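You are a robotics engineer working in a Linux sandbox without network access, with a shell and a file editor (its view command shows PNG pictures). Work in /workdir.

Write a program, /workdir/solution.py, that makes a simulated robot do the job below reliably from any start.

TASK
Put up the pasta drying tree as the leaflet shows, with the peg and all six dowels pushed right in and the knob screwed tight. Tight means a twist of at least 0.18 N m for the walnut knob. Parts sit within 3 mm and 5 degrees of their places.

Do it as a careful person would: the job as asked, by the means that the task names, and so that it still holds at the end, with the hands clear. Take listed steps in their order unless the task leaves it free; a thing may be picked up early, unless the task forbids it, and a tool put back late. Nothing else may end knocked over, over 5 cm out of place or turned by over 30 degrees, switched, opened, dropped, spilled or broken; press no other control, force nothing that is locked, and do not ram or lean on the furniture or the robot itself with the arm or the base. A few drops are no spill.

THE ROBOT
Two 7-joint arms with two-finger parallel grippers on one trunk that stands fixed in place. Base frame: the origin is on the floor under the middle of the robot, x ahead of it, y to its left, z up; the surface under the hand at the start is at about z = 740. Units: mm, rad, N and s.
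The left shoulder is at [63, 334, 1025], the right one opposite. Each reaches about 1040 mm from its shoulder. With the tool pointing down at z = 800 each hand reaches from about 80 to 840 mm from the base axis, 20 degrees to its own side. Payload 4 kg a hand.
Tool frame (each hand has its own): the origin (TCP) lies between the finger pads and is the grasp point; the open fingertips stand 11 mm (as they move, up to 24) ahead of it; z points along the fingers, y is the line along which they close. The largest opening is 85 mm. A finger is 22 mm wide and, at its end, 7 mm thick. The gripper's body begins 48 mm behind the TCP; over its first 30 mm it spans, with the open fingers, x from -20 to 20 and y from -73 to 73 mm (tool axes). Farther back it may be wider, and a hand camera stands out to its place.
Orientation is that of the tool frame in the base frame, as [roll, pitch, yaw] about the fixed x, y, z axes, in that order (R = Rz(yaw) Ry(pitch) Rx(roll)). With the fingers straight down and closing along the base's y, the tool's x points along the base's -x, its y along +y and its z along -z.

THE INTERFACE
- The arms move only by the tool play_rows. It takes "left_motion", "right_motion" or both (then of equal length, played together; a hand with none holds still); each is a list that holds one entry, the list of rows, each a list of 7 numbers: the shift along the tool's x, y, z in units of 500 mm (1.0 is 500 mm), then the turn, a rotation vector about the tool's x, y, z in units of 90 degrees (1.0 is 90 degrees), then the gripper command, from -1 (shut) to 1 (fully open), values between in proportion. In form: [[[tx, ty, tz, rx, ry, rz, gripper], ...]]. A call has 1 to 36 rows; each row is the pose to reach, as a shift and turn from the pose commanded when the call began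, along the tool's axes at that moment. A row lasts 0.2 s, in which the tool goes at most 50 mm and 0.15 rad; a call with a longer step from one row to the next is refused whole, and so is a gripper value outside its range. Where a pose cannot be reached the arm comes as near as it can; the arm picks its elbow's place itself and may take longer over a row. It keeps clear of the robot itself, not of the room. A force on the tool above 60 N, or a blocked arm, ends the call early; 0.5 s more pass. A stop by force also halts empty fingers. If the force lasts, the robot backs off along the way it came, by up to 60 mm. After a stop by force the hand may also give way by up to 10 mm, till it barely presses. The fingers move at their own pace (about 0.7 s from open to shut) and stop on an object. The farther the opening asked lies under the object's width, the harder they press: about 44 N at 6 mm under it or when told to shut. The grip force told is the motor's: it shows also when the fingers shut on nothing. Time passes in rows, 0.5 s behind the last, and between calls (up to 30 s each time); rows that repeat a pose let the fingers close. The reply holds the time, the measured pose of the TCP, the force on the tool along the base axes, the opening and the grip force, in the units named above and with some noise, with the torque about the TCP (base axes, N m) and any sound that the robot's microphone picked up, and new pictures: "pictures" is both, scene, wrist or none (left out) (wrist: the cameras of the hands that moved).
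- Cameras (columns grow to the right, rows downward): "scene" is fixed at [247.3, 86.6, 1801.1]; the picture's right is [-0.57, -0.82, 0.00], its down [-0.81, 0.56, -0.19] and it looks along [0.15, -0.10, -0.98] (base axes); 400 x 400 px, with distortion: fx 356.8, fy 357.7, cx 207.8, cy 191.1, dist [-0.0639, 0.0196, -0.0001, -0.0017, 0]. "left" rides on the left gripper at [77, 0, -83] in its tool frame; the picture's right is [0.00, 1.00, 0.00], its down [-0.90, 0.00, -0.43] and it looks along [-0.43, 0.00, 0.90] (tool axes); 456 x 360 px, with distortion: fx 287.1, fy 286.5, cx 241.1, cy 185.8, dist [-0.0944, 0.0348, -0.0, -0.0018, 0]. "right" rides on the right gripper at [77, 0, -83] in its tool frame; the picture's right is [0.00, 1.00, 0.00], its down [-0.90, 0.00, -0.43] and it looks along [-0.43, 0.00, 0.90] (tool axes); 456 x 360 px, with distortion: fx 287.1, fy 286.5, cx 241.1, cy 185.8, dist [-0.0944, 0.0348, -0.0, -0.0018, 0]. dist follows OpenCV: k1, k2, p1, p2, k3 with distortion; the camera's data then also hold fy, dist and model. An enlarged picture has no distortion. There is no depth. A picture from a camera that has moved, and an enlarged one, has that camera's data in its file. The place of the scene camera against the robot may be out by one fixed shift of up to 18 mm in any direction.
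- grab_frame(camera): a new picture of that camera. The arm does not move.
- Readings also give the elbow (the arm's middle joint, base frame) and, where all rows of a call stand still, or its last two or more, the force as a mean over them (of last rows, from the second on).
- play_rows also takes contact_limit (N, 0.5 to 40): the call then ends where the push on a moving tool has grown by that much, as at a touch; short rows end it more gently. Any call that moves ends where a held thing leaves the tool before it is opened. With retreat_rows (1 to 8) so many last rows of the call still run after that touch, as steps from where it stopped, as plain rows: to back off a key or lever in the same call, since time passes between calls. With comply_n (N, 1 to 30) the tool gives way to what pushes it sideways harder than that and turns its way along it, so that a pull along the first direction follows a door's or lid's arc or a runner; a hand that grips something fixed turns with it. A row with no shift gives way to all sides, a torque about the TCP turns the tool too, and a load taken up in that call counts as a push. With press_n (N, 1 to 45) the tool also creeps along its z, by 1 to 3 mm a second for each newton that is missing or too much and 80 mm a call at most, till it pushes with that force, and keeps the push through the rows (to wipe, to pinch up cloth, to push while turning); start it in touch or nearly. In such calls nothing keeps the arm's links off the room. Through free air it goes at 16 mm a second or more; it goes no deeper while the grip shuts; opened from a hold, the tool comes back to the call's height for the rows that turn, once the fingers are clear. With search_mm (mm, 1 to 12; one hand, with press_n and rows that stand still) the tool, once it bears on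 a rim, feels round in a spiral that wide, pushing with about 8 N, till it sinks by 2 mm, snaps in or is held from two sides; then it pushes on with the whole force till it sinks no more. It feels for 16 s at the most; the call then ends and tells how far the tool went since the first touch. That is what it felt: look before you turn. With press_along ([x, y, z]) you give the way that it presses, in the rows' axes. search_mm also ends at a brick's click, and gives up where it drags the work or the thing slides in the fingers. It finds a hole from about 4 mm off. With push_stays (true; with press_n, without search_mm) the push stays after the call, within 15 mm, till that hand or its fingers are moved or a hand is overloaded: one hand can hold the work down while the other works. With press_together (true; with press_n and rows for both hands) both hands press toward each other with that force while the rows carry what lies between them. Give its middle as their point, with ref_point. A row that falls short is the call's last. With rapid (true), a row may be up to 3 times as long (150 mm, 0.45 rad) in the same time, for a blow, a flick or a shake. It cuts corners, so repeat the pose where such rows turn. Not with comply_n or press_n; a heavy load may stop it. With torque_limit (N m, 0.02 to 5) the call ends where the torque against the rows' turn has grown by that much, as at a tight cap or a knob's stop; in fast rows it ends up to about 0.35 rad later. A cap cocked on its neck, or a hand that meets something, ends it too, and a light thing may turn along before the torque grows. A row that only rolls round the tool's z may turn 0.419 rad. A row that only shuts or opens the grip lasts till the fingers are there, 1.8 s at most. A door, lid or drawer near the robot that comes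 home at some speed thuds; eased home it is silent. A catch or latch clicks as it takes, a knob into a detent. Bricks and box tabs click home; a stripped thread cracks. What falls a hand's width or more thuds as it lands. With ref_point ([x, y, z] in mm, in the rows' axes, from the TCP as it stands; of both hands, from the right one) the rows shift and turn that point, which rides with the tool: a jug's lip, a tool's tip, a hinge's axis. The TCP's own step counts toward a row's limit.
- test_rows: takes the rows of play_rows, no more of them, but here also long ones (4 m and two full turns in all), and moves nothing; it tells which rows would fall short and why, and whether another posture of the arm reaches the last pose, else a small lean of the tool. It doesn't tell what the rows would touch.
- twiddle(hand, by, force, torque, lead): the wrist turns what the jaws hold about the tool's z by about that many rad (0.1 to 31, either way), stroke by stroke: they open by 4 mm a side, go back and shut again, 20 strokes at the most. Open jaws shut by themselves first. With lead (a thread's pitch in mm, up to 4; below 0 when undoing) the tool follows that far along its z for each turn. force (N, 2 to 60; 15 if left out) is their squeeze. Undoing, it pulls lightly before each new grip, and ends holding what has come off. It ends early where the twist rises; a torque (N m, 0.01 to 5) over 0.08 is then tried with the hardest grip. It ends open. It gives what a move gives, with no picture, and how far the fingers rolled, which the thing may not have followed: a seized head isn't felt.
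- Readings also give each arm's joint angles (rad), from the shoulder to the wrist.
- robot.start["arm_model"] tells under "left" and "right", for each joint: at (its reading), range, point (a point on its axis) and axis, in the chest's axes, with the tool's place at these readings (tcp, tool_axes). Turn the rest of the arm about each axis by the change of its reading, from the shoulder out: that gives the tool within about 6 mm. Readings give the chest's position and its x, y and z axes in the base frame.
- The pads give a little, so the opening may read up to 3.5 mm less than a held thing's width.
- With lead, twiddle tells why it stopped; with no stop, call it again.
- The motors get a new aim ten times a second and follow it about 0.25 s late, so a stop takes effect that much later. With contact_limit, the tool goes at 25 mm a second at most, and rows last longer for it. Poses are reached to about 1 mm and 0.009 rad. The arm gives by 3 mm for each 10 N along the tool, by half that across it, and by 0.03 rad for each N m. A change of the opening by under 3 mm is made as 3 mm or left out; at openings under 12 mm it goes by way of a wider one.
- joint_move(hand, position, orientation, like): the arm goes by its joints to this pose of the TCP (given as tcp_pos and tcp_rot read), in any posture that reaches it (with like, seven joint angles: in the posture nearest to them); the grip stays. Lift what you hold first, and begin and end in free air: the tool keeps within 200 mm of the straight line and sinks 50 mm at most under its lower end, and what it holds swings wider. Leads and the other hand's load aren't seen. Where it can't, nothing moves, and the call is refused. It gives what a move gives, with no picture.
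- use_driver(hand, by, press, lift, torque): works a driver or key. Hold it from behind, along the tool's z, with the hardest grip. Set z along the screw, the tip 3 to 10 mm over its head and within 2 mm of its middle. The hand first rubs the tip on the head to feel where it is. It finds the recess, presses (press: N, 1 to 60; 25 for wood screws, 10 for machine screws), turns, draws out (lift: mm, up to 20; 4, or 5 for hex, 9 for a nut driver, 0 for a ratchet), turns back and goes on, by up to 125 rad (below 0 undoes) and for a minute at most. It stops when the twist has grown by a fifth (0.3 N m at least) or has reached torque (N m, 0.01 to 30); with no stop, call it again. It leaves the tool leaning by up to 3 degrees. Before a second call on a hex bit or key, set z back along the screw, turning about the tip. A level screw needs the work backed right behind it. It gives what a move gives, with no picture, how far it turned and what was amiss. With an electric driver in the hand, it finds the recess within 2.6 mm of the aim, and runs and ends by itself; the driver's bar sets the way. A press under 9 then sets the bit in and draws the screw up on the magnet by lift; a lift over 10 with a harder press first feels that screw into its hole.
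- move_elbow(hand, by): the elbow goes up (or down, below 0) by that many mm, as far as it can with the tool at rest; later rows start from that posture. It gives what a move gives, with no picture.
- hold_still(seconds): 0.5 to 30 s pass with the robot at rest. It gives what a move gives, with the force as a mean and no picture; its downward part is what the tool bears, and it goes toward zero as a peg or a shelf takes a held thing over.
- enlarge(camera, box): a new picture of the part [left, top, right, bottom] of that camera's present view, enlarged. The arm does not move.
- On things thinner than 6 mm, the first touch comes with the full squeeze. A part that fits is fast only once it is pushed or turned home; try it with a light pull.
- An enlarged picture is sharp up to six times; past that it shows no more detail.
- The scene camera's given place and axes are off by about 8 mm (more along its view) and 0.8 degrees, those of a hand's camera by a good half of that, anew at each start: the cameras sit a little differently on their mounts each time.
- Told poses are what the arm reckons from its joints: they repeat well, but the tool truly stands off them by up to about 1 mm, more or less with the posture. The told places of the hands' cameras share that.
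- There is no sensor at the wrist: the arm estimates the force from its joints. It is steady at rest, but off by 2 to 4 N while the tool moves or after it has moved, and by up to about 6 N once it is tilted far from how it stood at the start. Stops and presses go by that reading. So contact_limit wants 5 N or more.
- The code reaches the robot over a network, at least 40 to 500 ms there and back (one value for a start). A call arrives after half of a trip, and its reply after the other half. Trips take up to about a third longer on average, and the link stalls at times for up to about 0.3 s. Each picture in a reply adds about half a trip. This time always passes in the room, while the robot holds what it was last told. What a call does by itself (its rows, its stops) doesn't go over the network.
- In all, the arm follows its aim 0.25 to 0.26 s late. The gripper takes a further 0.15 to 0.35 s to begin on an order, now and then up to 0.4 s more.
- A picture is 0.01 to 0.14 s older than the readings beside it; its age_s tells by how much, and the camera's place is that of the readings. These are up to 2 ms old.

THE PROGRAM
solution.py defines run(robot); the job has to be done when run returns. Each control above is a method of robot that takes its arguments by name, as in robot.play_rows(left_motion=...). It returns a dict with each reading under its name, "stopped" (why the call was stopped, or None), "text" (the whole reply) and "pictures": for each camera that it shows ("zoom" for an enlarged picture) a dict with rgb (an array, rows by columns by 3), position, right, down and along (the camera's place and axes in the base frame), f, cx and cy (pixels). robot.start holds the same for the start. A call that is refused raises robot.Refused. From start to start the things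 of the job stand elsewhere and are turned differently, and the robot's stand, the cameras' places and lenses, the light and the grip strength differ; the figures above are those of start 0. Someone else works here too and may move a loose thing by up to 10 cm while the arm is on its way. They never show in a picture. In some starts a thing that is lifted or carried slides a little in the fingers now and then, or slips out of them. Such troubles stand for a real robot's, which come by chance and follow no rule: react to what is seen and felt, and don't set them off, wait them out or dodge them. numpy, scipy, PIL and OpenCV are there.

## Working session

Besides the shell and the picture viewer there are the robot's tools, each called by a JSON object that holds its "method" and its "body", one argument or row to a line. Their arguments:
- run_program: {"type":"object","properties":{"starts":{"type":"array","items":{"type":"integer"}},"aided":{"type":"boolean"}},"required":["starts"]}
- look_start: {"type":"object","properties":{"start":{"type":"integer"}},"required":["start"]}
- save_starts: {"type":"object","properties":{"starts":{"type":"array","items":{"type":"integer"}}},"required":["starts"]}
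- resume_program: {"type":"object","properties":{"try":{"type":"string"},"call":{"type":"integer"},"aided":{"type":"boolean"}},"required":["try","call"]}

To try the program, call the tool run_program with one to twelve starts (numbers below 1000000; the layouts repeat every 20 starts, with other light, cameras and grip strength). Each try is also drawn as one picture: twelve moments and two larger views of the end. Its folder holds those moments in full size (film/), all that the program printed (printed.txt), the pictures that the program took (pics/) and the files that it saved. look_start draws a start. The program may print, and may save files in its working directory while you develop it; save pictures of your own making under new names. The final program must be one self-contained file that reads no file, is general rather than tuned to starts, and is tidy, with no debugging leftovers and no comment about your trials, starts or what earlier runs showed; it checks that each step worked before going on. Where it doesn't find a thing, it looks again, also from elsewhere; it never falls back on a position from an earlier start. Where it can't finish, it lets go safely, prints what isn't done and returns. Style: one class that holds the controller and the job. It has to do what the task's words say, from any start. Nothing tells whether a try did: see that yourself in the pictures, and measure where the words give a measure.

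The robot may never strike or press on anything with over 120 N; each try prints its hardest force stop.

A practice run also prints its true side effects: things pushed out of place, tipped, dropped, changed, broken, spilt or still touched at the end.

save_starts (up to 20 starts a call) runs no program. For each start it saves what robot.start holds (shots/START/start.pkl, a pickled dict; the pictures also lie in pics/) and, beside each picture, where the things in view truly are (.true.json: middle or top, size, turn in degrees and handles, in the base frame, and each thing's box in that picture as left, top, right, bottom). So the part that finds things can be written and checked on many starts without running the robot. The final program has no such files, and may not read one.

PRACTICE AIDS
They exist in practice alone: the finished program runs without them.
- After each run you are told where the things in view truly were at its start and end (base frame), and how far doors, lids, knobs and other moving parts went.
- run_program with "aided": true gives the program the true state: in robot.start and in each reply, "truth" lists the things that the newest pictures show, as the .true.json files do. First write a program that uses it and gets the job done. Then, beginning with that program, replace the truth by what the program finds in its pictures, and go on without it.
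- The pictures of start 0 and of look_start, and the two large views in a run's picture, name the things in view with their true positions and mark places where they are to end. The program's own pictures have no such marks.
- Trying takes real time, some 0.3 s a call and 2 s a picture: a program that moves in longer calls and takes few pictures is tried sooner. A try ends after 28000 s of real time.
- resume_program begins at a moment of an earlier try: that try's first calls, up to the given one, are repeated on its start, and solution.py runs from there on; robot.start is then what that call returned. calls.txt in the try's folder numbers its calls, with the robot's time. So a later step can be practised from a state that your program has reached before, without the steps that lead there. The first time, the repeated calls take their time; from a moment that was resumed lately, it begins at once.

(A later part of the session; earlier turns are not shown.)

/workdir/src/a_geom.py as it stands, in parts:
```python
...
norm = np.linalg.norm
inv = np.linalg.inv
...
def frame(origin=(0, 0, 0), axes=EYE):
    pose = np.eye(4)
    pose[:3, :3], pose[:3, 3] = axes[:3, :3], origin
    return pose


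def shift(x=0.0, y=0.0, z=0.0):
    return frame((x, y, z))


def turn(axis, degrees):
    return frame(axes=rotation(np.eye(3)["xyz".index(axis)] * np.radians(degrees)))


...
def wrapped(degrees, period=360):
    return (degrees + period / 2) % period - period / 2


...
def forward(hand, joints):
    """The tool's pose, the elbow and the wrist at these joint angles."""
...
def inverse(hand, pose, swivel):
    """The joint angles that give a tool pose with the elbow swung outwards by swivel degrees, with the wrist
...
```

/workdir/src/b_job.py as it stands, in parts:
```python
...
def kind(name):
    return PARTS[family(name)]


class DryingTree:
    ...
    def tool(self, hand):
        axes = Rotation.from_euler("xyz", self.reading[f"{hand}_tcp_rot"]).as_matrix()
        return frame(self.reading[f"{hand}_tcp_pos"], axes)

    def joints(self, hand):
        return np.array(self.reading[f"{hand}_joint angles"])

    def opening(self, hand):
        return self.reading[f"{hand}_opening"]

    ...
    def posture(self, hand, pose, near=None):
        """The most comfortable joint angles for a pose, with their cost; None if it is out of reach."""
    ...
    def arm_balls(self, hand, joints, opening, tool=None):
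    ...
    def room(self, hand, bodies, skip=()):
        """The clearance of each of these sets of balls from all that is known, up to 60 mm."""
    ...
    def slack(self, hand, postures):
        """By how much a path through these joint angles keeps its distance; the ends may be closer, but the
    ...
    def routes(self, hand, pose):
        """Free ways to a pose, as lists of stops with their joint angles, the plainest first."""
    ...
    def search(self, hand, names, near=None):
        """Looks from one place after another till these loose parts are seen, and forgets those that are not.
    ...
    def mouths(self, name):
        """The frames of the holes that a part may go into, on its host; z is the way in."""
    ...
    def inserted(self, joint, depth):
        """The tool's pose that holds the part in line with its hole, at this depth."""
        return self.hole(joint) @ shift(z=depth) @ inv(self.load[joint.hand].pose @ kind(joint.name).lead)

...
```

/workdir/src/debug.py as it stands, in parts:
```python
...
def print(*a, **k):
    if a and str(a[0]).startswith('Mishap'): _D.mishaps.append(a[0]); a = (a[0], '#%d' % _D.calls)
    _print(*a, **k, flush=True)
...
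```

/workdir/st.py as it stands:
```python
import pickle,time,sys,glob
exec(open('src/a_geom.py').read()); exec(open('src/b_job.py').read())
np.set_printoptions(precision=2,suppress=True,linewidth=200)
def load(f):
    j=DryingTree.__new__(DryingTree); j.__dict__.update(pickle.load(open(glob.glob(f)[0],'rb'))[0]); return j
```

```bash
cd /workdir && cat > t35.py <<'E'
from st import *
j=load('runs/039_start35/state_201*')
hand='right'
hold=kind('peg').grips[0]
j.where['peg']=load('runs/039_start35/state_256*').where['peg']
T=shift(z=30)@j.where['peg']@hold.pose
p=j.posture(hand,T); print('start',T[:3,3],p.joints)
def put(j,h,T,q,op):
    j.reading=dict(j.reading); j.reading[h+'_tcp_pos']=T[:3,3]; j.reading[h+'_tcp_rot']=Rotation.from_matrix(T[:3,:3]).as_euler('xyz'); j.reading[h+'_joint angles']=q; j.reading[h+'_opening']=op
put(j,hand,T,np.array([-0.59, 0.84, -1.17, 2.17, 1.35, 0.42, 2.65])*0+p.joints,16)
j.load[hand]=Record(name='peg',pose=inv(hold.pose),width=16,origin=j.where['peg'])
host,m=j.mouths('peg'); joint=Record(hand=hand,name='peg',host=host,mouth=m[0])
G=j.inserted(joint,-23); print('goal',G[:3,3],j.posture(hand,G).joints, 'tree',j.where['foot'][:3,3])
for k,r in enumerate(islice(j.routes(hand,G),4)):
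    print('route',k,'slack',j.slack(hand,[p.joints]+[q for _,q in r]))
    for P,q in r: print('   ',P[:3,3],q)
    if k==0:
        a,b=r[-2][1] if len(r)>1 else p.joints,r[-1][1]
        for q in np.linspace(a,b,11): print('      ',forward(hand,q)[0][:3,3],q,j.room(hand,[j.arm_balls(hand,q,16)]))
for q in ([0.12, 0.51, -0.78, 2.28, 1.39, 0.81, 0.79],[-0.19, 0.7, -0.56, 1.79, 0.05, 0.94, -1.24]):
    q=np.array(q); F=forward(hand,q); print('stop',F[0][:3,3],F[0][:3,2],F[0][:3,0],F[1],F[2],j.room(hand,[j.arm_balls(hand,q,16)]))
E
python3 t35.py; sed -n '211,217p;268,275p' runs/039_start35/calls.txt
```

```text
start [ 482.51 -144.63  798.83] [-0.52  0.93 -1.07  2.19 -1.47 -0.41 -0.76]
goal [ 391.16 -176.45  807.72] [-0.34  0.79 -0.63  1.93 -0.05  0.77 -1.09] tree [330.98 -94.05 740.  ]
route 0 slack 3.0
    [ 391.16 -176.45  807.72] [-0.34  0.79 -0.63  1.93 -0.05  0.77 -1.09]
       [ 482.51 -144.63  798.83] [-0.52  0.93 -1.07  2.19 -1.47 -0.41 -0.76] [29.94]
       [ 501.17 -122.17  812.88] [-0.5   0.91 -1.03  2.17 -1.33 -0.29 -0.79] [44.91]
       [ 510.42 -101.93  826.1 ] [-0.48  0.9  -0.98  2.14 -1.19 -0.17 -0.82] [58.3]
       [510.73 -85.23 836.74] [-0.46  0.89 -0.94  2.11 -1.04 -0.05 -0.86] [60.]
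       [503.13 -73.54 843.48] [-0.45  0.87 -0.89  2.09 -0.9   0.06 -0.89] [60.]
       [489.12 -68.38 845.6 ] [-0.43  0.86 -0.85  2.06 -0.76  0.18 -0.92] [60.]
       [470.57 -71.12 843.02] [-0.41  0.84 -0.81  2.04 -0.62  0.3  -0.96] [60.]
       [449.52 -82.87 836.38] [-0.4   0.83 -0.76  2.01 -0.48  0.42 -0.99] [53.58]
       [ 428.04 -104.33  826.97] [-0.38  0.82 -0.72  1.98 -0.33  0.53 -1.02] [35.71]
       [ 408.05 -135.68  816.66] [-0.36  0.8  -0.68  1.96 -0.19  0.65 -1.05] [22.83]
       [ 391.16 -176.45  807.72] [-0.34  0.79 -0.63  1.93 -0.05  0.77 -1.09] [13.85]
route 1 slack 3.0
    [ 391.16 -176.45  857.72] [-0.39  0.69 -0.7   1.9  -0.07  0.89 -1.12]
    [ 391.16 -176.45  807.72] [-0.34  0.79 -0.63  1.93 -0.05  0.77 -1.09]
route 2 slack 3.0
    [ 482.51 -144.63  848.83] [-0.64  0.95 -1.34  2.16 -1.73 -0.61 -0.53]
    [ 391.16 -176.45  807.72] [-0.34  0.79 -0.63  1.93 -0.05  0.77 -1.09]
route 3 slack 3.0
    [ 391.16 -176.45  927.72] [-0.46  0.58 -0.8   1.83 -0.1   1.08 -1.17]
    [ 391.16 -176.45  807.72] [-0.34  0.79 -0.63  1.93 -0.05  0.77 -1.09]
stop [ 434.71 -182.64  860.05] [ 0.46 -0.14 -0.87] [-0.81  0.33 -0.48] [ 263.95 -310.41 1392.25] [ 291.59 -138.12 1130.84] [-13.35]
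stop [ 423.97 -182.82  838.52] [-0.27  0.23 -0.93] [ 0.56 -0.75 -0.35] [ 326.21 -386.2  1346.85] [ 508.97 -255.4  1127.13] [40.88]
211 625.0 s play_rows
212 626.7 s play_rows
213 628.0 s play_rows
214 630.8 s joint_move
215 637.6 s joint_move
216 645.5 s joint_move
217 646.6 s play_rows
268 792.1 s play_rows
269 794.7 s joint_move
270 806.9 s joint_move
271 808.4 s joint_move
272 821.3 s joint_move
273 823.5 s joint_move
274 825.1 s joint_move
275 826.6 s joint_move
```

```bash
cd /workdir && cat >> t35.py <<'E'
print('-----')
q0=wrapped(p.joints*[1,1,1,1,1,-1,1]+[0,0,0,0,np.pi,0,np.pi],2*np.pi); print(q0)
q0=min((q for sw in range(-15,80,5) for q,e in inverse(hand,T,sw)),key=lambda q:norm(q-[-0.59, 0.84, -1.17, 2.17, 1.35, 0.42, 2.65]));print(q0)
put(j,hand,T,q0,16)
for k,r in enumerate(islice(j.routes(hand,G),6)):
    print('route',k,'slack',j.slack(hand,[q0]+[q for _,q in r]))
    for P,q in r: print('   ',P[:3,3],q)
    if len(r)==3 and k<4:
        a,b=r[0][1],r[1][1]
        for q in np.linspace(a,b,11): F=forward(hand,q); print('      ',F[0][:3,3],F[0][:3,2],q,j.room(hand,[j.arm_balls(hand,q,16)]))
E
python3 t35.py | sed -n '/-----/,$p'
```

```text
-----
[-0.52  0.93 -1.07  2.19  1.67  0.41  2.38]
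[-0.55  0.98 -1.15  2.19  1.67  0.49  2.4 ]
route 0 slack 3.0
    [ 482.51 -144.63  918.83] [-0.73  0.96 -1.62  2.08  1.2   0.85  2.75]
    [ 391.16 -176.45  857.72] [-0.39  0.69 -0.7   1.9  -0.07  0.89 -1.12]
    [ 391.16 -176.45  807.72] [-0.34  0.79 -0.63  1.93 -0.05  0.77 -1.09]
       [ 482.51 -144.63  918.83] [ 0.26  0.41 -0.87] [-0.73  0.96 -1.62  2.08  1.2   0.85  2.75] [60.]
       [ 462.58 -154.97  893.44] [ 0.17  0.36 -0.92] [-0.69  0.93 -1.53  2.06  1.07  0.85  2.36] [60.]
       [ 442.96 -164.83  874.01] [ 0.07  0.32 -0.94] [-0.66  0.91 -1.44  2.04  0.95  0.86  1.97] [60.]
       [ 424.61 -173.42  860.  ] [-0.02  0.29 -0.96] [-0.63  0.88 -1.34  2.03  0.82  0.86  1.58] [37.89]
       [ 408.4  -180.13  850.73] [-0.1   0.27 -0.96] [-0.59  0.85 -1.25  2.01  0.69  0.87  1.2 ] [26.19]
       [ 395.09 -184.61  845.48] [-0.17  0.27 -0.95] [-0.56  0.83 -1.16  1.99  0.56  0.87  0.81] [45.87]
       [ 385.36 -186.72  843.53] [-0.23  0.27 -0.93] [-0.52  0.8  -1.07  1.97  0.44  0.87  0.42] [45.53]
       [ 379.74 -186.56  844.21] [-0.27  0.29 -0.92] [-0.49  0.77 -0.98  1.96  0.31  0.88  0.04] [42.55]
       [ 378.67 -184.45  847.01] [-0.3   0.32 -0.9 ] [-0.46  0.74 -0.89  1.94  0.18  0.88 -0.35] [47.42]
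       [ 382.42 -180.87  851.57] [-0.3   0.36 -0.88] [-0.42  0.72 -0.79  1.92  0.06  0.89 -0.74] [46.13]
       [ 391.16 -176.45  857.72] [-0.29  0.4  -0.87] [-0.39  0.69 -0.7   1.9  -0.07  0.89 -1.12] [38.5]
route 1 slack 0.004834255731756443
    [ 448.07 -197.56  912.46] [-0.9   1.07 -1.78  2.21  1.24  0.95  2.74]
    [ 391.16 -176.45  807.72] [-0.34  0.79 -0.63  1.93 -0.05  0.77 -1.09]
route 2 slack 1.768073125805131
    [ 391.16 -176.45 1007.72] [-0.54  0.48 -0.91  1.7  -0.13  1.3  -1.24]
    [ 391.16 -176.45  807.72] [-0.34  0.79 -0.63  1.93 -0.05  0.77 -1.09]
route 3 slack 0.8551977870101588
    [ 482.51 -144.63  848.83] [-0.64  0.95 -1.34  2.16  1.41  0.61  2.61]
    [ 429.5  -228.94  920.3 ] [-0.51  0.64 -0.73  1.71 -0.06  1.17 -1.08]
    [ 391.16 -176.45  807.72] [-0.34  0.79 -0.63  1.93 -0.05  0.77 -1.09]
       [ 482.51 -144.63  848.83] [ 0.26  0.41 -0.87] [-0.64  0.95 -1.34  2.16  1.41  0.61  2.61] [60.]
       [ 482.4  -176.08  833.9 ] [ 0.22  0.32 -0.92] [-0.62  0.92 -1.28  2.11  1.26  0.66  2.24] [60.]
       [ 477.31 -204.44  824.55] [ 0.15  0.24 -0.96] [-0.61  0.89 -1.22  2.07  1.11  0.72  1.87] [44.35]
       [ 468.57 -228.18  820.69] [ 0.08  0.18 -0.98] [-0.6   0.86 -1.15  2.02  0.97  0.78  1.5 ] [29.96]
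       [ 457.72 -246.16  822.05] [ 0.    0.15 -0.99] [-0.59  0.83 -1.09  1.98  0.82  0.83  1.13] [24.25]
       [ 446.37 -257.72  828.21] [-0.08  0.13 -0.99] [-0.57  0.8  -1.03  1.93  0.67  0.89  0.77] [25.03]
       [ 436.1  -262.69  838.77] [-0.15  0.15 -0.98] [-0.56  0.76 -0.97  1.89  0.53  0.95  0.4 ] [35.44]
       [ 428.32 -261.39  853.39] [-0.21  0.19 -0.96] [-0.55  0.73 -0.91  1.84  0.38  1.    0.03] [51.14]
       [ 424.19 -254.57  871.85] [-0.26  0.24 -0.93] [-0.53  0.7  -0.85  1.8   0.24  1.06 -0.34] [60.]
       [ 424.47 -243.32  894.12] [-0.29  0.32 -0.9 ] [-0.52  0.67 -0.79  1.75  0.09  1.12 -0.71] [60.]
       [ 429.5  -228.94  920.3 ] [-0.29  0.4  -0.87] [-0.51  0.64 -0.73  1.71 -0.06  1.17 -1.08] [60.]
route 4 slack 3.0
    [ 448.07 -197.56  912.46] [-0.9   1.07 -1.78  2.21  1.24  0.95  2.74]
    [ 391.16 -176.45  857.72] [-0.39  0.69 -0.7   1.9  -0.07  0.89 -1.12]
    [ 391.16 -176.45  807.72] [-0.34  0.79 -0.63  1.93 -0.05  0.77 -1.09]
route 5 slack 3.0
    [ 482.51 -144.63  848.83] [-0.64  0.95 -1.34  2.16  1.41  0.61  2.61]
    [ 391.16 -176.45 1007.72] [-0.54  0.48 -0.91  1.7  -0.13  1.3  -1.24]
    [ 391.16 -176.45  807.72] [-0.34  0.79 -0.63  1.93 -0.05  0.77 -1.09]
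```

```bash
cd /workdir && grep -a -H "join .*'like'" runs/0[0-9][0-9]_*/log.txt | grep -a "stopped" | sed 's/runs\///; s/\/log.txt: */ /; s/F\[.*op/op/; s/stops so far.*stopped/ stopped/' | cut -c1-260 | head -70; grep -a -H "join .*'like'" runs/03[49]_*/log.txt | grep -av "stopped" | wc -l
```

```text
022_start12 #43 r join [437.5, -56.3, 833.6] opped (right hand): the held thing left the tool; the commanded pose is now the measured one
022_start6 #121 r join [444.3, -299.1, 807.1] opped (right hand): the held thing left the tool; the commanded pose is now the measured one
025_start11 #129 r join [456.6, -438.7, 817.3] opped (right hand): the held thing left the tool; the commanded pose is now the measured one
025_start3 #372 l join [428.1, 227.0, 970.3] opped (left hand): the held thing left the tool; the commanded pose is now the measured one
036_start21 #609 r join [459.7, -13.1, 957.0] op); the commanded pose is now the measured one
036_start22 #647 r join [402.5, -87.5, 956.9] op); the commanded pose is now the measured one
036_start29 #641 r join [501.2, -16.7, 956.7] op); the commanded pose is now the measured one
039_start35 #215 r join [427.7, -179.0, 864.4] op); the commanded pose is now the measured one
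039_start35 #271 r join [418.4, -175.7, 843.0] op); the commanded pose is now the measured one
039_start35 #273 r join [493.6, -137.3, 891.0] op); the commanded pose is now the measured one
039_start35 #274 r join [493.6, -137.3, 889.4] op); the commanded pose is now the measured one
039_start35 #275 r join [491.9, -136.4, 889.1] op); the commanded pose is now the measured one
039_start35 #276 r join [493.1, -133.3, 890.3] op); the commanded pose is now the measured one
039_start35 #277 r join [493.8, -132.5, 890.6] op); the commanded pose is now the measured one
82
```

```bash
cd /workdir && grep -a -H -B2 "join .*'like'.*stopped" runs/02[25]_*/log.txt runs/039_start{33,35,41}/log.txt runs/034_*/log.txt runs/033_*/log.txt | sed 's/runs\///; s/\/log.txt[:-] */ /; s/F\[.*op \([0-9]\)/op \1/; s/stop.*//' | cut -c1-230 | head -60; echo; grep -a -H "join .*'like'" runs/039_*/log.txt | grep -av "stopped" | sed 's/runs\///; s/\/log.txt[:-] */ /; s/F\[.*op \([0-9]\)/op \1/' | cut -c1-200 | head -24
```

```text
022_start12 > put_down(right, [440. -55. 740.]) #42
022_start12 > travel(right, [439.9 -55.1 832.8]) #42
022_start12 #43 r join [437.5, -56.3, 833.6] op 0.0/22 {'like': [0.21, 0.73, -0.67, 1.72, 0.55, 0.89, 0.36], 'got': [0.22, 0.72, -0.64, 1.73, 0.54, 0.87, 0.04]} 
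--
022_start6 > put_down(right, [ 440.9 -291.   748. ]) #120
022_start6 > travel(right, [ 440.9 -291.7  794.1]) #120
022_start6 #121 r join [444.3, -299.1, 807.1] op 6.4/37 {'like': [-0.76, 0.64, -0.76, 2.06, -0.03, 0.59, -1.54], 'got': [-0.4, 0.87, -0.57, 1.64, 0.22, 1.13, -0.7]} 
--
025_start11 #128 r play [420.1, -462.5, 796.3] op 58.0/35 
025_start11 > travel(right, [ 503.8  -76.2 1042.4]) #128
025_start11 #129 r join [456.6, -438.7, 817.3] op 16.5/2 {'like': [0.14, 0.58, -0.71, 1.21, 0.37, 1.49, 0.88], 'got': [-0.74, 0.69, -0.7, 1.93, 0.64, 0.74, 0.46]} 
--
025_start3 #370 l play [540.7, 283.5, 804.3] op 9.9/35 
025_start3 > travel(left, [384.2 135.3 983.5]) #370
025_start3 #372 l join [428.1, 227.0, 970.3] op 0.0/28 {'like': [-1.04, 0.35, -1.43, 2.18, -0.28, 0.57, 1.19], 'got': [-0.49, 0.8, -0.94, 1.44, 0.12, 1.54, 2.13]} heard: thud 
--
039_start35 #213 r play [483.3, -144.9, 799.3] op 16.0/34 
039_start35 > travel(right, [ 391.2 -176.6  807.4]) #213
039_start35 #215 r join [427.7, -179.0, 864.4] op 16.0/33 {'like': [-0.39, 0.69, -0.7, 1.9, -0.07, 0.89, -1.12], 'got': [0.12, 0.51, -0.78, 2.28, 1.39, 0.81, 0.79]} 
--
039_start35 #268 r play [482.1, -145.0, 799.1] op 16.0/33  
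039_start35 > travel(right, [ 393.6 -176.2  807.5]) #268
039_start35 #271 r join [418.4, -175.7, 843.0] op 16.0/32 {'like': [-0.34, 0.79, -0.63, 1.92, -0.05, 0.77, -1.09], 'got': [-0.19, 0.7, -0.56, 1.79, 0.05, 0.94, -1.24]} 
--
039_start35 > put_down(right, [ 494.9 -125.   748.6], 75) #271
039_start35 > travel(right, [ 482.2 -144.8  844.2]) #271
039_start35 #273 r join [493.6, -137.3, 891.0] op 16.0/32 {'like': [-0.59, 0.84, -1.17, 2.17, 1.35, 0.42, 2.65], 'got': [-0.57, 0.82, -1.3, 2.05, 1.18, 0.64, 2.82]} 
--
039_start35 > put_down(right, [ 494.9 -125.   748.6], 75) #273
039_start35 > travel(right, [ 482.2 -144.8  844.2]) #273
039_start35 #274 r join [493.6, -137.3, 889.4] op 16.0/33 {'like': [-0.59, 0.84, -1.17, 2.17, 1.35, 0.42, 2.65], 'got': [-0.55, 0.79, -1.27, 2.04, 1.15, 0.64, 2.85]} 
--
039_start35 > put_down(right, [ 494.9 -125.   748.6], 75) #274
039_start35 > travel(right, [ 482.2 -144.8  844.2]) #274
039_start35 #275 r join [491.9, -136.4, 889.1] op 16.0/33 {'like': [-0.59, 0.84, -1.17, 2.17, 1.35, 0.42, 2.65], 'got': [-0.54, 0.79, -1.26, 2.03, 1.13, 0.64, 2.87]} 
--
039_start35 > put_down(right, [ 494.9 -125.   748.6], 75) #275
039_start35 > travel(right, [ 482.2 -144.8  844.2]) #275
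039_start35 #276 r join [493.1, -133.3, 890.3] op 16.0/33 {'like': [-0.59, 0.84, -1.17, 2.17, 1.35, 0.42, 2.65], 'got': [-0.53, 0.79, -1.26, 2.03, 1.13, 0.65, 2.86]} 
--
039_start35 > put_down(right, [ 494.9 -125.   748.6], 75) #276
039_start35 > travel(right, [ 482.2 -144.8  844.2]) #276
039_start35 #277 r join [493.8, -132.5, 890.6] op 16.0/33 {'like': [-0.59, 0.84, -1.17, 2.17, 1.35, 0.42, 2.65], 'got': [-0.52, 0.8, -1.27, 2.02, 1.12, 0.66, 2.88]} 

039_start32 #445 l join [419.5, 227.4, 954.7] op 10.1/31 {'like': [-1.07, 0.31, -1.68, 2.09, -0.15, 0.63, 0.86], 'got': [0.58, 0.7, 0.4, 1.36, -0.06, 1.7, -2.78]}
039_start32 #522 l join [434.1, 250.5, 954.8] op 9.5/32 {'like': [-1.06, 0.32, -1.66, 2.08, -0.16, 0.64, 0.88], 'got': [0.51, 0.72, 0.37, 1.33, -0.02, 1.71, -2.75]}
039_start33 #85 r join [565.9, -108.7, 830.5] op 0.0/28 {'like': [0.04, 0.73, -0.64, 1.4, -0.42, 1.08, -1.47], 'got': [-0.2, 0.77, -0.52, 1.83, -0.44, 0.34, 1.44]}
039_start33 #240 r join [641.5, -43.9, 960.1] op 0.0/29 {'like': [0.51, 0.51, -0.66, 0.77, 0.33, 1.93, 2.58], 'got': [0.29, 0.97, -0.52, 0.67, 0.4, 1.57, 1.35]}
039_start35 #46 r join [618.1, -87.1, 857.8] op 0.0/26 {'like': [0.31, 0.68, -0.69, 1.6, 0.48, 1.04, -0.7], 'got': [0.18, 0.93, -0.52, 1.11, 0.45, 1.2, 0.91]}
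039_start36 #317 l join [408.4, 300.2, 954.4] op 10.1/38 {'like': [-2.23, 0.35, -2.34, 2.28, -0.4, 0.91, 1.41], 'got': [0.42, 0.65, 0.42, 1.46, -0.06, 1.65, -2.79]}
039_start36 #318 l join [354.2, 250.2, 991.1] op 10.1/38 {'like': [-2.23, 0.35, -2.34, 2.28, -0.4, 0.91, 1.41], 'got': [-0.87, 0.51, -0.89, 1.85, -0.23, 1.3, -0.65]}
039_start36 #375 l join [417.9, 326.0, 955.3] op 9.4/38 {'like': [-2.21, 0.35, -2.31, 2.26, -0.39, 0.93, 1.4], 'got': [0.37, 0.66, 0.43, 1.44, -0.03, 1.65, -2.74]}
039_start36 #376 l join [361.3, 265.2, 989.0] op 9.4/38 {'like': [-2.21, 0.35, -2.31, 2.26, -0.39, 0.93, 1.4], 'got': [-0.89, 0.52, -0.87, 1.83, -0.22, 1.3, -0.63]}
039_start36 #429 l join [427.1, 352.0, 954.5] op 9.4/38 {'like': [-2.22, 0.35, -2.32, 2.26, -0.39, 0.93, 1.4], 'got': [0.31, 0.68, 0.42, 1.42, -0.0, 1.65, -2.7]}
039_start36 #430 l join [367.5, 277.6, 988.8] op 9.4/38 {'like': [-2.22, 0.35, -2.32, 2.26, -0.39, 0.93, 1.4], 'got': [-0.91, 0.52, -0.87, 1.81, -0.2, 1.31, -0.61]}
039_start37 #401 l join [514.4, 285.4, 854.6] op 10.0/37 {'like': [-0.74, 0.39, -1.12, 1.83, -0.22, 0.81, 1.16], 'got': [0.32, 1.01, 0.35, 1.07, -0.12, 1.69, -2.81]}
039_start37 #455 l join [525.7, 319.9, 855.5] op 9.6/37 {'like': [-0.74, 0.39, -1.12, 1.83, -0.22, 0.81, 1.15], 'got': [0.26, 1.02, 0.35, 1.04, -0.09, 1.7, -2.76]}
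039_start38 #249 l join [489.5, 298.4, 804.3] op 9.6/30 {'like': [-1.22, 0.33, -1.44, 2.0, -0.3, 0.85, 1.31], 'got': [-0.06, 0.74, -0.64, 2.34, -1.25, -0.91, 0.48]}
039_start39 #232 l join [451.7, 174.9, 804.7] op 9.9/39 {'like': [-1.11, 0.2, -1.23, 1.81, -0.43, 1.08, 1.39], 'got': [0.17, 0.74, -0.67, 2.42, -1.12, -0.9, 0.49]}
039_start40 #108 r join [440.2, -150.7, 849.3] op 16.0/34 {'like': [-0.27, 0.5, -0.53, 2.03, -0.4, 0.33, -1.95], 'got': [0.06, 0.57, -0.82, 2.31, -1.49, -0.73, -2.21]}
039_start41 #271 l join [507.0, 252.1, 855.4] op 9.9/44 {'like': [-1.22, 0.33, -1.49, 2.02, -0.28, 0.82, 1.26], 'got': [0.47, 0.97, 0.36, 1.15, -0.02, 1.61, -2.65]}
039_start41 #348 l join [480.4, 318.2, 854.2] op 9.9/44 {'like': [-1.04, 0.37, -1.28, 2.12, -0.31, 0.66, 1.37], 'got': [-0.47, 0.47, -0.18, 2.32, 1.55, -0.42, -0.63]}
039_start41 #348 l join [480.4, 318.2, 854.2] op 9.9/44 {'like': [-0.76, 0.42, -0.73, 2.22, 0.62, 0.12, 0.37], 'got': [-0.47, 0.47, -0.18, 2.32, 1.55, -0.42, -0.63]}
039_start41 #405 l join [502.4, 344.3, 853.7] op 9.9/44 {'like': [-1.03, 0.37, -1.28, 2.12, -0.31, 0.65, 1.35], 'got': [-0.5, 0.5, -0.14, 2.23, 1.73, -0.46, -0.78]}
039_start41 #405 l join [502.4, 344.3, 853.7] op 9.9/44 {'like': [-0.77, 0.44, -0.71, 2.17, 0.71, 0.09, 0.28], 'got': [-0.5, 0.5, -0.14, 2.23, 1.73, -0.46, -0.78]}
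039_start42 #287 l join [481.6, 171.5, 926.2] op 9.9/30 {'like': [-1.4, 0.32, -1.98, 2.18, -0.21, 0.65, 0.92], 'got': [-0.62, 0.52, -1.24, 2.28, -1.54, -0.46, 1.73]}
039_start42 #287 l join [481.6, 171.5, 926.2] op 9.9/30 {'like': [-1.01, 0.42, -1.61, 2.23, -0.87, 0.09, 1.32], 'got': [-0.62, 0.52, -1.24, 2.28, -1.54, -0.46, 1.73]}
039_start42 #363 l join [496.1, 204.2, 924.2] op 9.9/30 {'like': [-1.39, 0.31, -1.97, 2.18, -0.2, 0.65, 0.91], 'got': [-0.72, 0.54, -1.22, 2.26, -1.57, -0.41, 1.88]}
```

```bash
cd /workdir && grep -a -h "!! refused" runs/0[23]*/log.txt | sed 's/^ *//' | sed 's/[0-9.]\+/N/g' | sort | uniq -c | sort -rn | cut -c1-420 | head; grep -a -B3 -A6 "#317 l join" runs/039_start36/log.txt | cut -c1-330; sed -n '315,321p' runs/039_start36/calls.txt
```

```text
    177 !! refused it found no way there; nothing moved
      4 !! refused N is not a number from -N to N
        #316 l play [496.4, 291.8, 803.9] F[0.4, 2.9, -1.3] T[-0.31, 0.19, 0.12] op 10.1/38 
      > travel(left, [293.4 205.4 982.6]) #316
!! refused it found no way there; nothing moved
        #317 l join [408.4, 300.2, 954.4] F[1.4, 0.3, -0.8] T[0.12, 0.25, -0.04] op 10.1/38 {'like': [-2.23, 0.35, -2.34, 2.28, -0.4, 0.91, 1.41], 'got': [0.42, 0.65, 0.42, 1.46, -0.06, 1.65, -2.79]}
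!! refused it found no way there; nothing moved
        #318 l join [354.2, 250.2, 991.1] F[-0.8, 0.7, -0.6] T[-0.08, 0.01, -0.14] op 10.1/38 {'like': [-2.23, 0.35, -2.34, 2.28, -0.4, 0.91, 1.41], 'got': [-0.87, 0.51, -0.89, 1.85, -0.23, 1.3, -0.65]}
    > line_up(..) #321
      #322 l play [297.4, 190.7, 982.3] F[0.1, -0.4, -0.1] T[-0.1, 0.01, -0.08] op 10.1/38 
      fit #324 dowel 3 True score 0.93 at [305.6 162.1 969.2] moved [-0.3  0.3  0.6] rot [-0.2 -0.1  0.2]
      fit #324 head True score 0.85 at [334.6  53.7 969.3] moved [-0.4 -0.   0. ] rot [-0.1  0.1 -0.1]
315 907.4 s play_rows
316 908.7 s play_rows
317 911.7 s joint_move
318 920.9 s joint_move
319 925.0 s joint_move
320 928.8 s joint_move
321 930.4 s joint_move
```

```bash
cd /workdir && cat >> t35.py <<'E'
print('=====')
like=np.array([-0.39, 0.69, -0.7, 1.9, -0.07, 0.89, -1.12]); got=np.array([0.12, 0.51, -0.78, 2.28, 1.39, 0.81, 0.79])
for f in (0,.2,.3,.4,.45,.5,.55):
    q=like+(got-like)/(1-f); F=forward(hand,q)[0]; print(f,q,F[:3,3],F[:3,2],F[:3,0])
print('start',T[:3,2],T[:3,0],'goal',G[:3,2],G[:3,0])
E
python3 t35.py | sed -n '/=====/,$p'; grep -a "#2[01][0-9]" runs/039_start35/printed.txt | head -3; head -c 600 runs/039_start35/calls.txt
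```

```text
=====
0 [ 0.12  0.51 -0.78  2.28  1.39  0.81  0.79] [ 434.71 -182.64  860.05] [ 0.46 -0.14 -0.87] [-0.81  0.33 -0.48]
0.2 [ 0.25  0.47 -0.8   2.38  1.75  0.79  1.27] [ 430.11 -102.21  889.58] [ 0.62  0.09 -0.78] [-0.62 -0.55 -0.56]
0.3 [ 0.34  0.43 -0.81  2.44  2.02  0.78  1.61] [398.4  -37.67 910.06] [ 0.64  0.3  -0.71] [-0.07 -0.9  -0.44]
0.4 [ 0.46  0.39 -0.83  2.53  2.36  0.76  2.06] [316.93  37.52 932.29] [ 0.52  0.57 -0.64] [ 0.7  -0.71 -0.07]
0.45 [ 0.54  0.36 -0.85  2.59  2.58  0.74  2.35] [245.42  68.96 941.87] [ 0.37  0.71 -0.61] [ 0.93 -0.29  0.23]
0.5 [ 0.63  0.33 -0.86  2.66  2.85  0.73  2.7 ] [147.23  81.74 947.85] [ 0.14  0.8  -0.58] [0.79 0.26 0.55]
0.55 [ 0.74  0.29 -0.88  2.74  3.17  0.71  3.12] [ 24.2   54.38 947.05] [-0.18  0.79 -0.59] [0.15 0.61 0.78]
start [ 0.26  0.41 -0.87] [-0.48 -0.73 -0.49] goal [-0.29  0.4  -0.87] [ 0.51 -0.7  -0.5 ]
Mishap: the right hand was stopped on its way: stopped (right hand): the force on the tool passed its limit at 61 N (the readings are from after the stop); the commanded pose is now the measured one. #215
1 1.5 s play_rows
2 7.8 s joint_move
3 9.6 s play_rows
4 15.6 s joint_move
5 16.8 s play_rows
6 21.2 s joint_move
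7 22.5 s hold_still
8 22.8 s enlarge
9 30.3 s joint_move
10 31.6 s hold_still
11 32.1 s enlarge
12 38.4 s joint_move
13 39.6 s play_rows
14 46.5 s joint_move
15 47.7 s hold_still
16 48.0 s enlarge
17 50.5 s joint_move
18 51.8 s hold_still
19 52.0 s enlarge
20 59.0 s joint_move
21 65.5 s joint_move
22 66.8 s hold_still
23 67.1 s enlarge
24 72.7 s joint_move
25 74.0 s hold_still
26 74.3 s enlarge
27 80.0 s joint_move
28 84.7 s joint_move
29 86.0 s hold_still
30 86.3 s enlarge
31 92.4
```

```bash
cd /workdir && cat > t36.py <<'E'
from st import *
import re
for f in sorted(glob.glob('runs/0[23]*/log.txt')):
    L=open(f,errors='ignore').read().split('\n'); last={}
    for k,l in enumerate(L):
        m=re.search(r'#(\d+) ([lr]) (play|join) (\[.*?\])',l)
        if not m: continue
        h={'l':'left','r':'right'}[m[2]]
        if m[3]=='join' and ('op 0.0' in l or 'left the tool' in l or 'passed its limit' in l) and "'like'" in l and h in last:
            like=np.array(eval(re.search(r"'like': (\[.*?\])",l)[1])); got=np.array(eval(re.search(r"'got': (\[.*?\])",l)[1]))
            n,P=last[h]
            fs=np.linspace(0,.97,300); d=[norm(forward(h,like+(got-like)/(1-x))[0][:3,3]-P) for x in fs]; x=fs[np.argmin(d)]
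            q=like+(got-like)/(1-x); S=forward(h,q)[0]; A=forward(h,got)[0]; G=forward(h,like)[0]
            u=(G[:3,3]-P); s=np.clip((A[:3,3]-P)@u/(u@u),0,1)
            print(f[5:-8],'#'+m[1],'prev #%s'%n,'f %.2f miss %.0f'%(x,min(d)),'| line share %.2f off %.0f'%(s,norm(P+s*u-A[:3,3])),'z axes',S[:3,2],A[:3,2],G[:3,2],'dq',abs(like-q).max().round(1))
        last[h]=m[1],np.array(eval(m[4]))
E
python3 t36.py
```

```text
022_start12 #43 prev #42 f 0.00 miss 33 | line share 1.00 off 5 z axes [ 0.  0. -1.] [ 0.  0. -1.] [-0.01  0.01 -1.  ] dq 0.3
022_start6 #121 prev #120 f 0.13 miss 5 | line share 0.12 off 7 z axes [-0.44  0.13 -0.89] [-0.38  0.2  -0.9 ] [ 0.04  0.42 -0.9 ] dq 1.0
025_start11 #129 prev #128 f 0.13 miss 12 | line share 0.07 off 42 z axes [ 0.03  0.05 -1.  ] [ 0.02  0.01 -1.  ] [-0.01 -0.01 -1.  ] dq 1.0
025_start3 #372 prev #370 f 0.34 miss 158 | line share 0.67 off 58 z axes [-0.75  0.06 -0.66] [-0.48 -0.32 -0.82] [ 0.15 -0.55 -0.82] dq 1.5
031_start1 #242 prev #240 f 0.32 miss 67 | line share 0.45 off 22 z axes [-0.22  0.09 -0.97] [-0.12 -0.19 -0.98] [ 0.2  -0.72 -0.66] dq 4.3
032_start5 #571 prev #565 f 0.00 miss 495 | line share 1.00 off 26 z axes [-0.01  0.   -1.  ] [-0.01  0.   -1.  ] [-0.    0.01 -1.  ] dq 0.2
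033_start12 #668 prev #662 f 0.00 miss 512 | line share 1.00 off 26 z axes [-0.   -0.01 -1.  ] [-0.   -0.01 -1.  ] [-0.    0.01 -1.  ] dq 0.2
033_start16 #492 prev #486 f 0.00 miss 470 | line share 1.00 off 27 z axes [ 0.  0. -1.] [ 0.  0. -1.] [-0.    0.01 -1.  ] dq 0.2
033_start16 #733 prev #732 f 0.00 miss 95 | line share 1.00 off 22 z axes [ 0.17 -0.55 -0.82] [ 0.17 -0.55 -0.82] [ 0.19 -0.54 -0.82] dq 0.2
033_start16 #734 prev #733 f 0.00 miss 59 | line share 1.00 off 24 z axes [ 0.18 -0.55 -0.82] [ 0.18 -0.55 -0.82] [ 0.18 -0.54 -0.82] dq 0.2
033_start19 #494 prev #491 f 0.39 miss 83 | line share 1.00 off 53 z axes [ 0.18 -0.15 -0.97] [-0.14  0.22 -0.97] [ 0.    0.86 -0.5 ] dq 1.3
033_start19 #729 prev #723 f 0.00 miss 502 | line share 1.00 off 26 z axes [-0.01 -0.   -1.  ] [-0.01 -0.   -1.  ] [-0.    0.01 -1.  ] dq 0.2
033_start19 #877 prev #875 f 0.27 miss 4 | line share 0.34 off 21 z axes [-0.68 -0.08 -0.73] [-0.47 -0.32 -0.82] [ 0.15 -0.55 -0.82] dq 1.4
033_start2 #529 prev #523 f 0.00 miss 563 | line share 1.00 off 27 z axes [ 0.01 -0.01 -1.  ] [ 0.01 -0.01 -1.  ] [-0.    0.01 -1.  ] dq 0.2
033_start6 #46 prev #44 f 0.19 miss 10 | line share 0.20 off 37 z axes [ 0.01 -0.   -1.  ] [ 0.    0.01 -1.  ] [ 0.    0.01 -1.  ] dq 1.0
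033_start6 #249 prev #247 f 0.04 miss 2 | line share 0.04 off 6 z axes [ 0.18  0.64 -0.75] [ 0.16  0.65 -0.74] [-0.29  0.64 -0.71] dq 3.2
034_start21 #176 prev #174 f 0.35 miss 9 | line share 0.30 off 60 z axes [-0.05  0.08 -1.  ] [ 0. -0. -1.] [-0. -0. -1.] dq 2.2
034_start28 #80 prev #78 f 0.07 miss 9 | line share 0.07 off 15 z axes [ 0.25  0.55 -0.8 ] [ 0.22  0.57 -0.79] [-0.29  0.64 -0.71] dq 3.3
036_start21 #609 prev #606 f 0.79 miss 23 | line share 0.80 off 3 z axes [ 0.08  0.29 -0.95] [ 0.04  0.13 -0.99] [ 0.03  0.09 -1.  ] dq 0.4
036_start22 #647 prev #644 f 0.80 miss 30 | line share 0.80 off 9 z axes [ 0.14  0.23 -0.96] [ 0.04  0.12 -0.99] [ 0.02  0.09 -1.  ] dq 0.4
036_start29 #641 prev #638 f 0.79 miss 13 | line share 0.79 off 9 z axes [ 0.12  0.26 -0.96] [ 0.04  0.12 -0.99] [ 0.03  0.09 -1.  ] dq 0.3
038_start20 #327 prev #325 f 0.13 miss 7 | line share 0.14 off 10 z axes [-0.61 -0.08 -0.79] [-0.53 -0.2  -0.82] [ 0.16 -0.55 -0.82] dq 1.2
039_start33 #85 prev #83 f 0.13 miss 11 | line share 0.14 off 16 z axes [ 0.26  0.45 -0.85] [ 0.2   0.51 -0.84] [-0.3   0.64 -0.71] dq 3.4
039_start33 #240 prev #238 f 0.35 miss 5 | line share 0.35 off 53 z axes [-0.01 -0.02 -1.  ] [-0.01  0.02 -1.  ] [ 0.01  0.   -1.  ] dq 1.9
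039_start35 #46 prev #44 f 0.08 miss 14 | line share 0.08 off 15 z axes [ 0.01 -0.01 -1.  ] [ 0.01 -0.   -1.  ] [-0. -0. -1.] dq 1.8
039_start35 #215 prev #213 f 0.05 miss 84 | line share 0.73 off 29 z axes [ 0.51 -0.1  -0.85] [ 0.46 -0.14 -0.87] [-0.29  0.4  -0.87] dq 2.0
039_start35 #271 prev #268 f 0.00 miss 80 | line share 0.78 off 37 z axes [-0.27  0.23 -0.93] [-0.27  0.23 -0.93] [-0.29  0.4  -0.87] dq 0.2
039_start35 #273 prev #271 f 0.00 miss 101 | line share 1.00 off 45 z axes [ 0.28  0.34 -0.9 ] [ 0.28  0.34 -0.9 ] [ 0.27  0.42 -0.87] dq 0.2
039_start35 #274 prev #273 f 0.18 miss 15 | line share 0.13 off 16 z axes [ 0.28  0.3  -0.91] [ 0.29  0.31 -0.91] [ 0.27  0.42 -0.87] dq 0.3
039_start35 #275 prev #274 f 0.17 miss 15 | line share 0.11 off 16 z axes [ 0.27  0.3  -0.91] [ 0.28  0.31 -0.91] [ 0.27  0.42 -0.87] dq 0.3
039_start35 #276 prev #275 f 0.19 miss 13 | line share 0.14 off 15 z axes [ 0.26  0.29 -0.92] [ 0.27  0.31 -0.91] [ 0.27  0.42 -0.87] dq 0.3
039_start35 #277 prev #276 f 0.16 miss 11 | line share 0.13 off 13 z axes [ 0.25  0.3  -0.92] [ 0.26  0.32 -0.91] [ 0.27  0.42 -0.87] dq 0.3
```

```bash
cd /workdir && cat > t37.py <<'E'
from st import *
hand='right'
like=np.array([-0.39, 0.69, -0.7, 1.9, -0.07, 0.89, -1.12]); got=np.array([0.12, 0.51, -0.78, 2.28, 1.39, 0.81, 0.79])
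def up(q): return forward(hand,q)[0][2,:3]
def project(q,u):
    for _ in range(10):
        e=up(q)-u
        J=np.array([(up(q+1e-4*d)-up(q))/1e-4 for d in np.eye(7)]).T
        q=q-np.linalg.pinv(J,1e-2)@e
    return q
for q0 in ([-0.73,0.96,-1.62,2.08,1.2,0.85,2.75],[-0.64,0.95,-1.34,2.16,1.41,0.61,2.61],[-0.9,1.07,-1.78,2.21,1.24,0.95,2.74]):
  for rev in (0,1):
    a,b=(np.array(q0),like)[::-1 if rev else 1]
    u=up(like); q=a; path=[q]
    for k in range(300):
        if norm(b-q)<.06: break
        q=project(q+.05*(b-q)/norm(b-q),u); path.append(q)
    d=[norm(p-got) for p in path]; k=np.argmin(d); print('extend',rev,len(path),norm(b-q).round(2),path[k],min(d).round(2))
  path=[project(q,u) for q in np.linspace(q0,like,60)]
  d=[norm(p-got) for p in path]; k=np.argmin(d); print('project',path[k],min(d).round(2), 'max jump',abs(np.diff(path,axis=0)).max().round(2))
  A,B=forward(hand,np.array(q0))[0],forward(hand,like)[0]
  for s in (.2,.25,.3,.4):
    P=frame(A[:3,3]+s*(B[:3,3]-A[:3,3]),(turn('z',-291*s)@A)[:3,:3]); c=min((q for sw in range(-60,80,3) for q,e in inverse(hand,P,sw)),key=lambda q:norm(q-got)); print('   cart',s,c,norm(c-got).round(2),P[:3,3])
E
python3 t37.py
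```

```text
extend 0 98 0.05 [-0.55  0.39 -1.05  2.09  0.93  1.19  0.87] 0.96
extend 1 99 0.03 [-0.59  0.5  -0.9   2.03  1.01  1.17  0.82] 0.92
project [-0.57  0.41 -0.93  2.05  0.93  1.17  0.87] 0.95 max jump 0.08
   cart 0.2 [-0.06  0.43 -0.9   2.19  1.26  0.71  1.36] 0.64 [ 465.04 -153.18  906.27]
   cart 0.25 [ 0.04  0.49 -0.91  2.12  1.21  0.91  1.12] 0.45 [ 460.59 -154.65  903.23]
   cart 0.3 [ 0.16  0.53 -0.84  2.03  1.11  1.04  0.95] 0.47 [ 456.14 -156.13  900.19]
   cart 0.4 [ 0.3   0.63 -0.71  1.82  0.91  1.26  0.66] 0.85 [ 447.25 -159.08  894.11]
extend 0 95 0.03 [-0.51  0.44 -0.89  2.09  1.02  1.09  0.9 ] 0.83
extend 1 96 0.02 [-0.54  0.54 -0.76  2.05  1.11  1.03  0.87] 0.79
project [-0.53  0.46 -0.78  2.06  1.02  1.06  0.89] 0.82 max jump 0.07
   cart 0.2 [ 0.04  0.57 -0.81  2.25  1.57  0.72  1.05] 0.34 [ 465.07 -151.99  850.67]
   cart 0.25 [ 0.16  0.59 -0.77  2.18  1.4   0.85  0.91] 0.18 [ 460.62 -153.54  851.11]
   cart 0.3 [ 0.25  0.63 -0.74  2.08  1.24  0.98  0.79] 0.35 [ 456.17 -155.09  851.54]
   cart 0.4 [ 0.3   0.73 -0.73  1.86  1.    1.23  0.54] 0.8 [ 447.27 -158.19  852.41]
extend 0 100 0.05 [-0.62  0.4  -1.16  2.14  0.94  1.22  0.79] 1.04
extend 1 101 0.03 [-0.68  0.51 -1.01  2.07  1.03  1.21  0.77] 1.01
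project [-0.65  0.42 -1.02  2.1   0.93  1.21  0.77] 1.03 max jump 0.08
   cart 0.2 [-0.1   0.31 -0.83  2.33  1.32  0.55  1.31] 0.66 [ 435.71 -190.98  901.94]
   cart 0.25 [ 0.02  0.38 -0.84  2.27  1.23  0.77  1.08] 0.37 [ 433.09 -190.09  899.17]
   cart 0.3 [ 0.11  0.46 -0.84  2.17  1.14  0.96  0.89] 0.34 [ 430.48 -189.2   896.4 ]
   cart 0.4 [ 0.24  0.59 -0.77  1.95  0.94  1.22  0.59] 0.73 [ 425.25 -187.43  890.86]
```

```bash
cd /workdir && cat > t38.py <<'E'
from st import *
import re,collections
c=collections.Counter()
for f in sorted(glob.glob('runs/0[23]*/log.txt')):
    L=open(f,errors='ignore').read().split('\n')
    for k,l in enumerate(L):
        if 'found no way' in l and k+1<len(L):
            m=re.search(r'([lr]) join .* op ([\d.]+)/(\d+)',L[k+1])
            if m:
                c[(m[1],int(m[3])>10,round(float(m[2])))]+=1
                if int(m[3])<=10: print(f[5:-8],re.sub(r'F\[.*op','op',L[k+1].strip())[:190])
            else: c['?']+=1
print(c)
E
python3 t38.py | tail -40
```

```text
032_start9 #91 r join [449.8, -60.0, 1109.4] op 85.1/0 {'like': [-2.34, 0.29, -2.27, 1.72, 0.22, 1.61, 1.1], 'got': [0.33, 0.57, -0.43, 0.94, 0.09, 1.83, 2.44]}
Counter({('l', True, 10): 140, ('r', True, 25): 16, ('r', True, 16): 7, ('r', True, 30): 7, ('l', True, 9): 4, ('l', True, 30): 2, ('r', False, 85): 1})
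```

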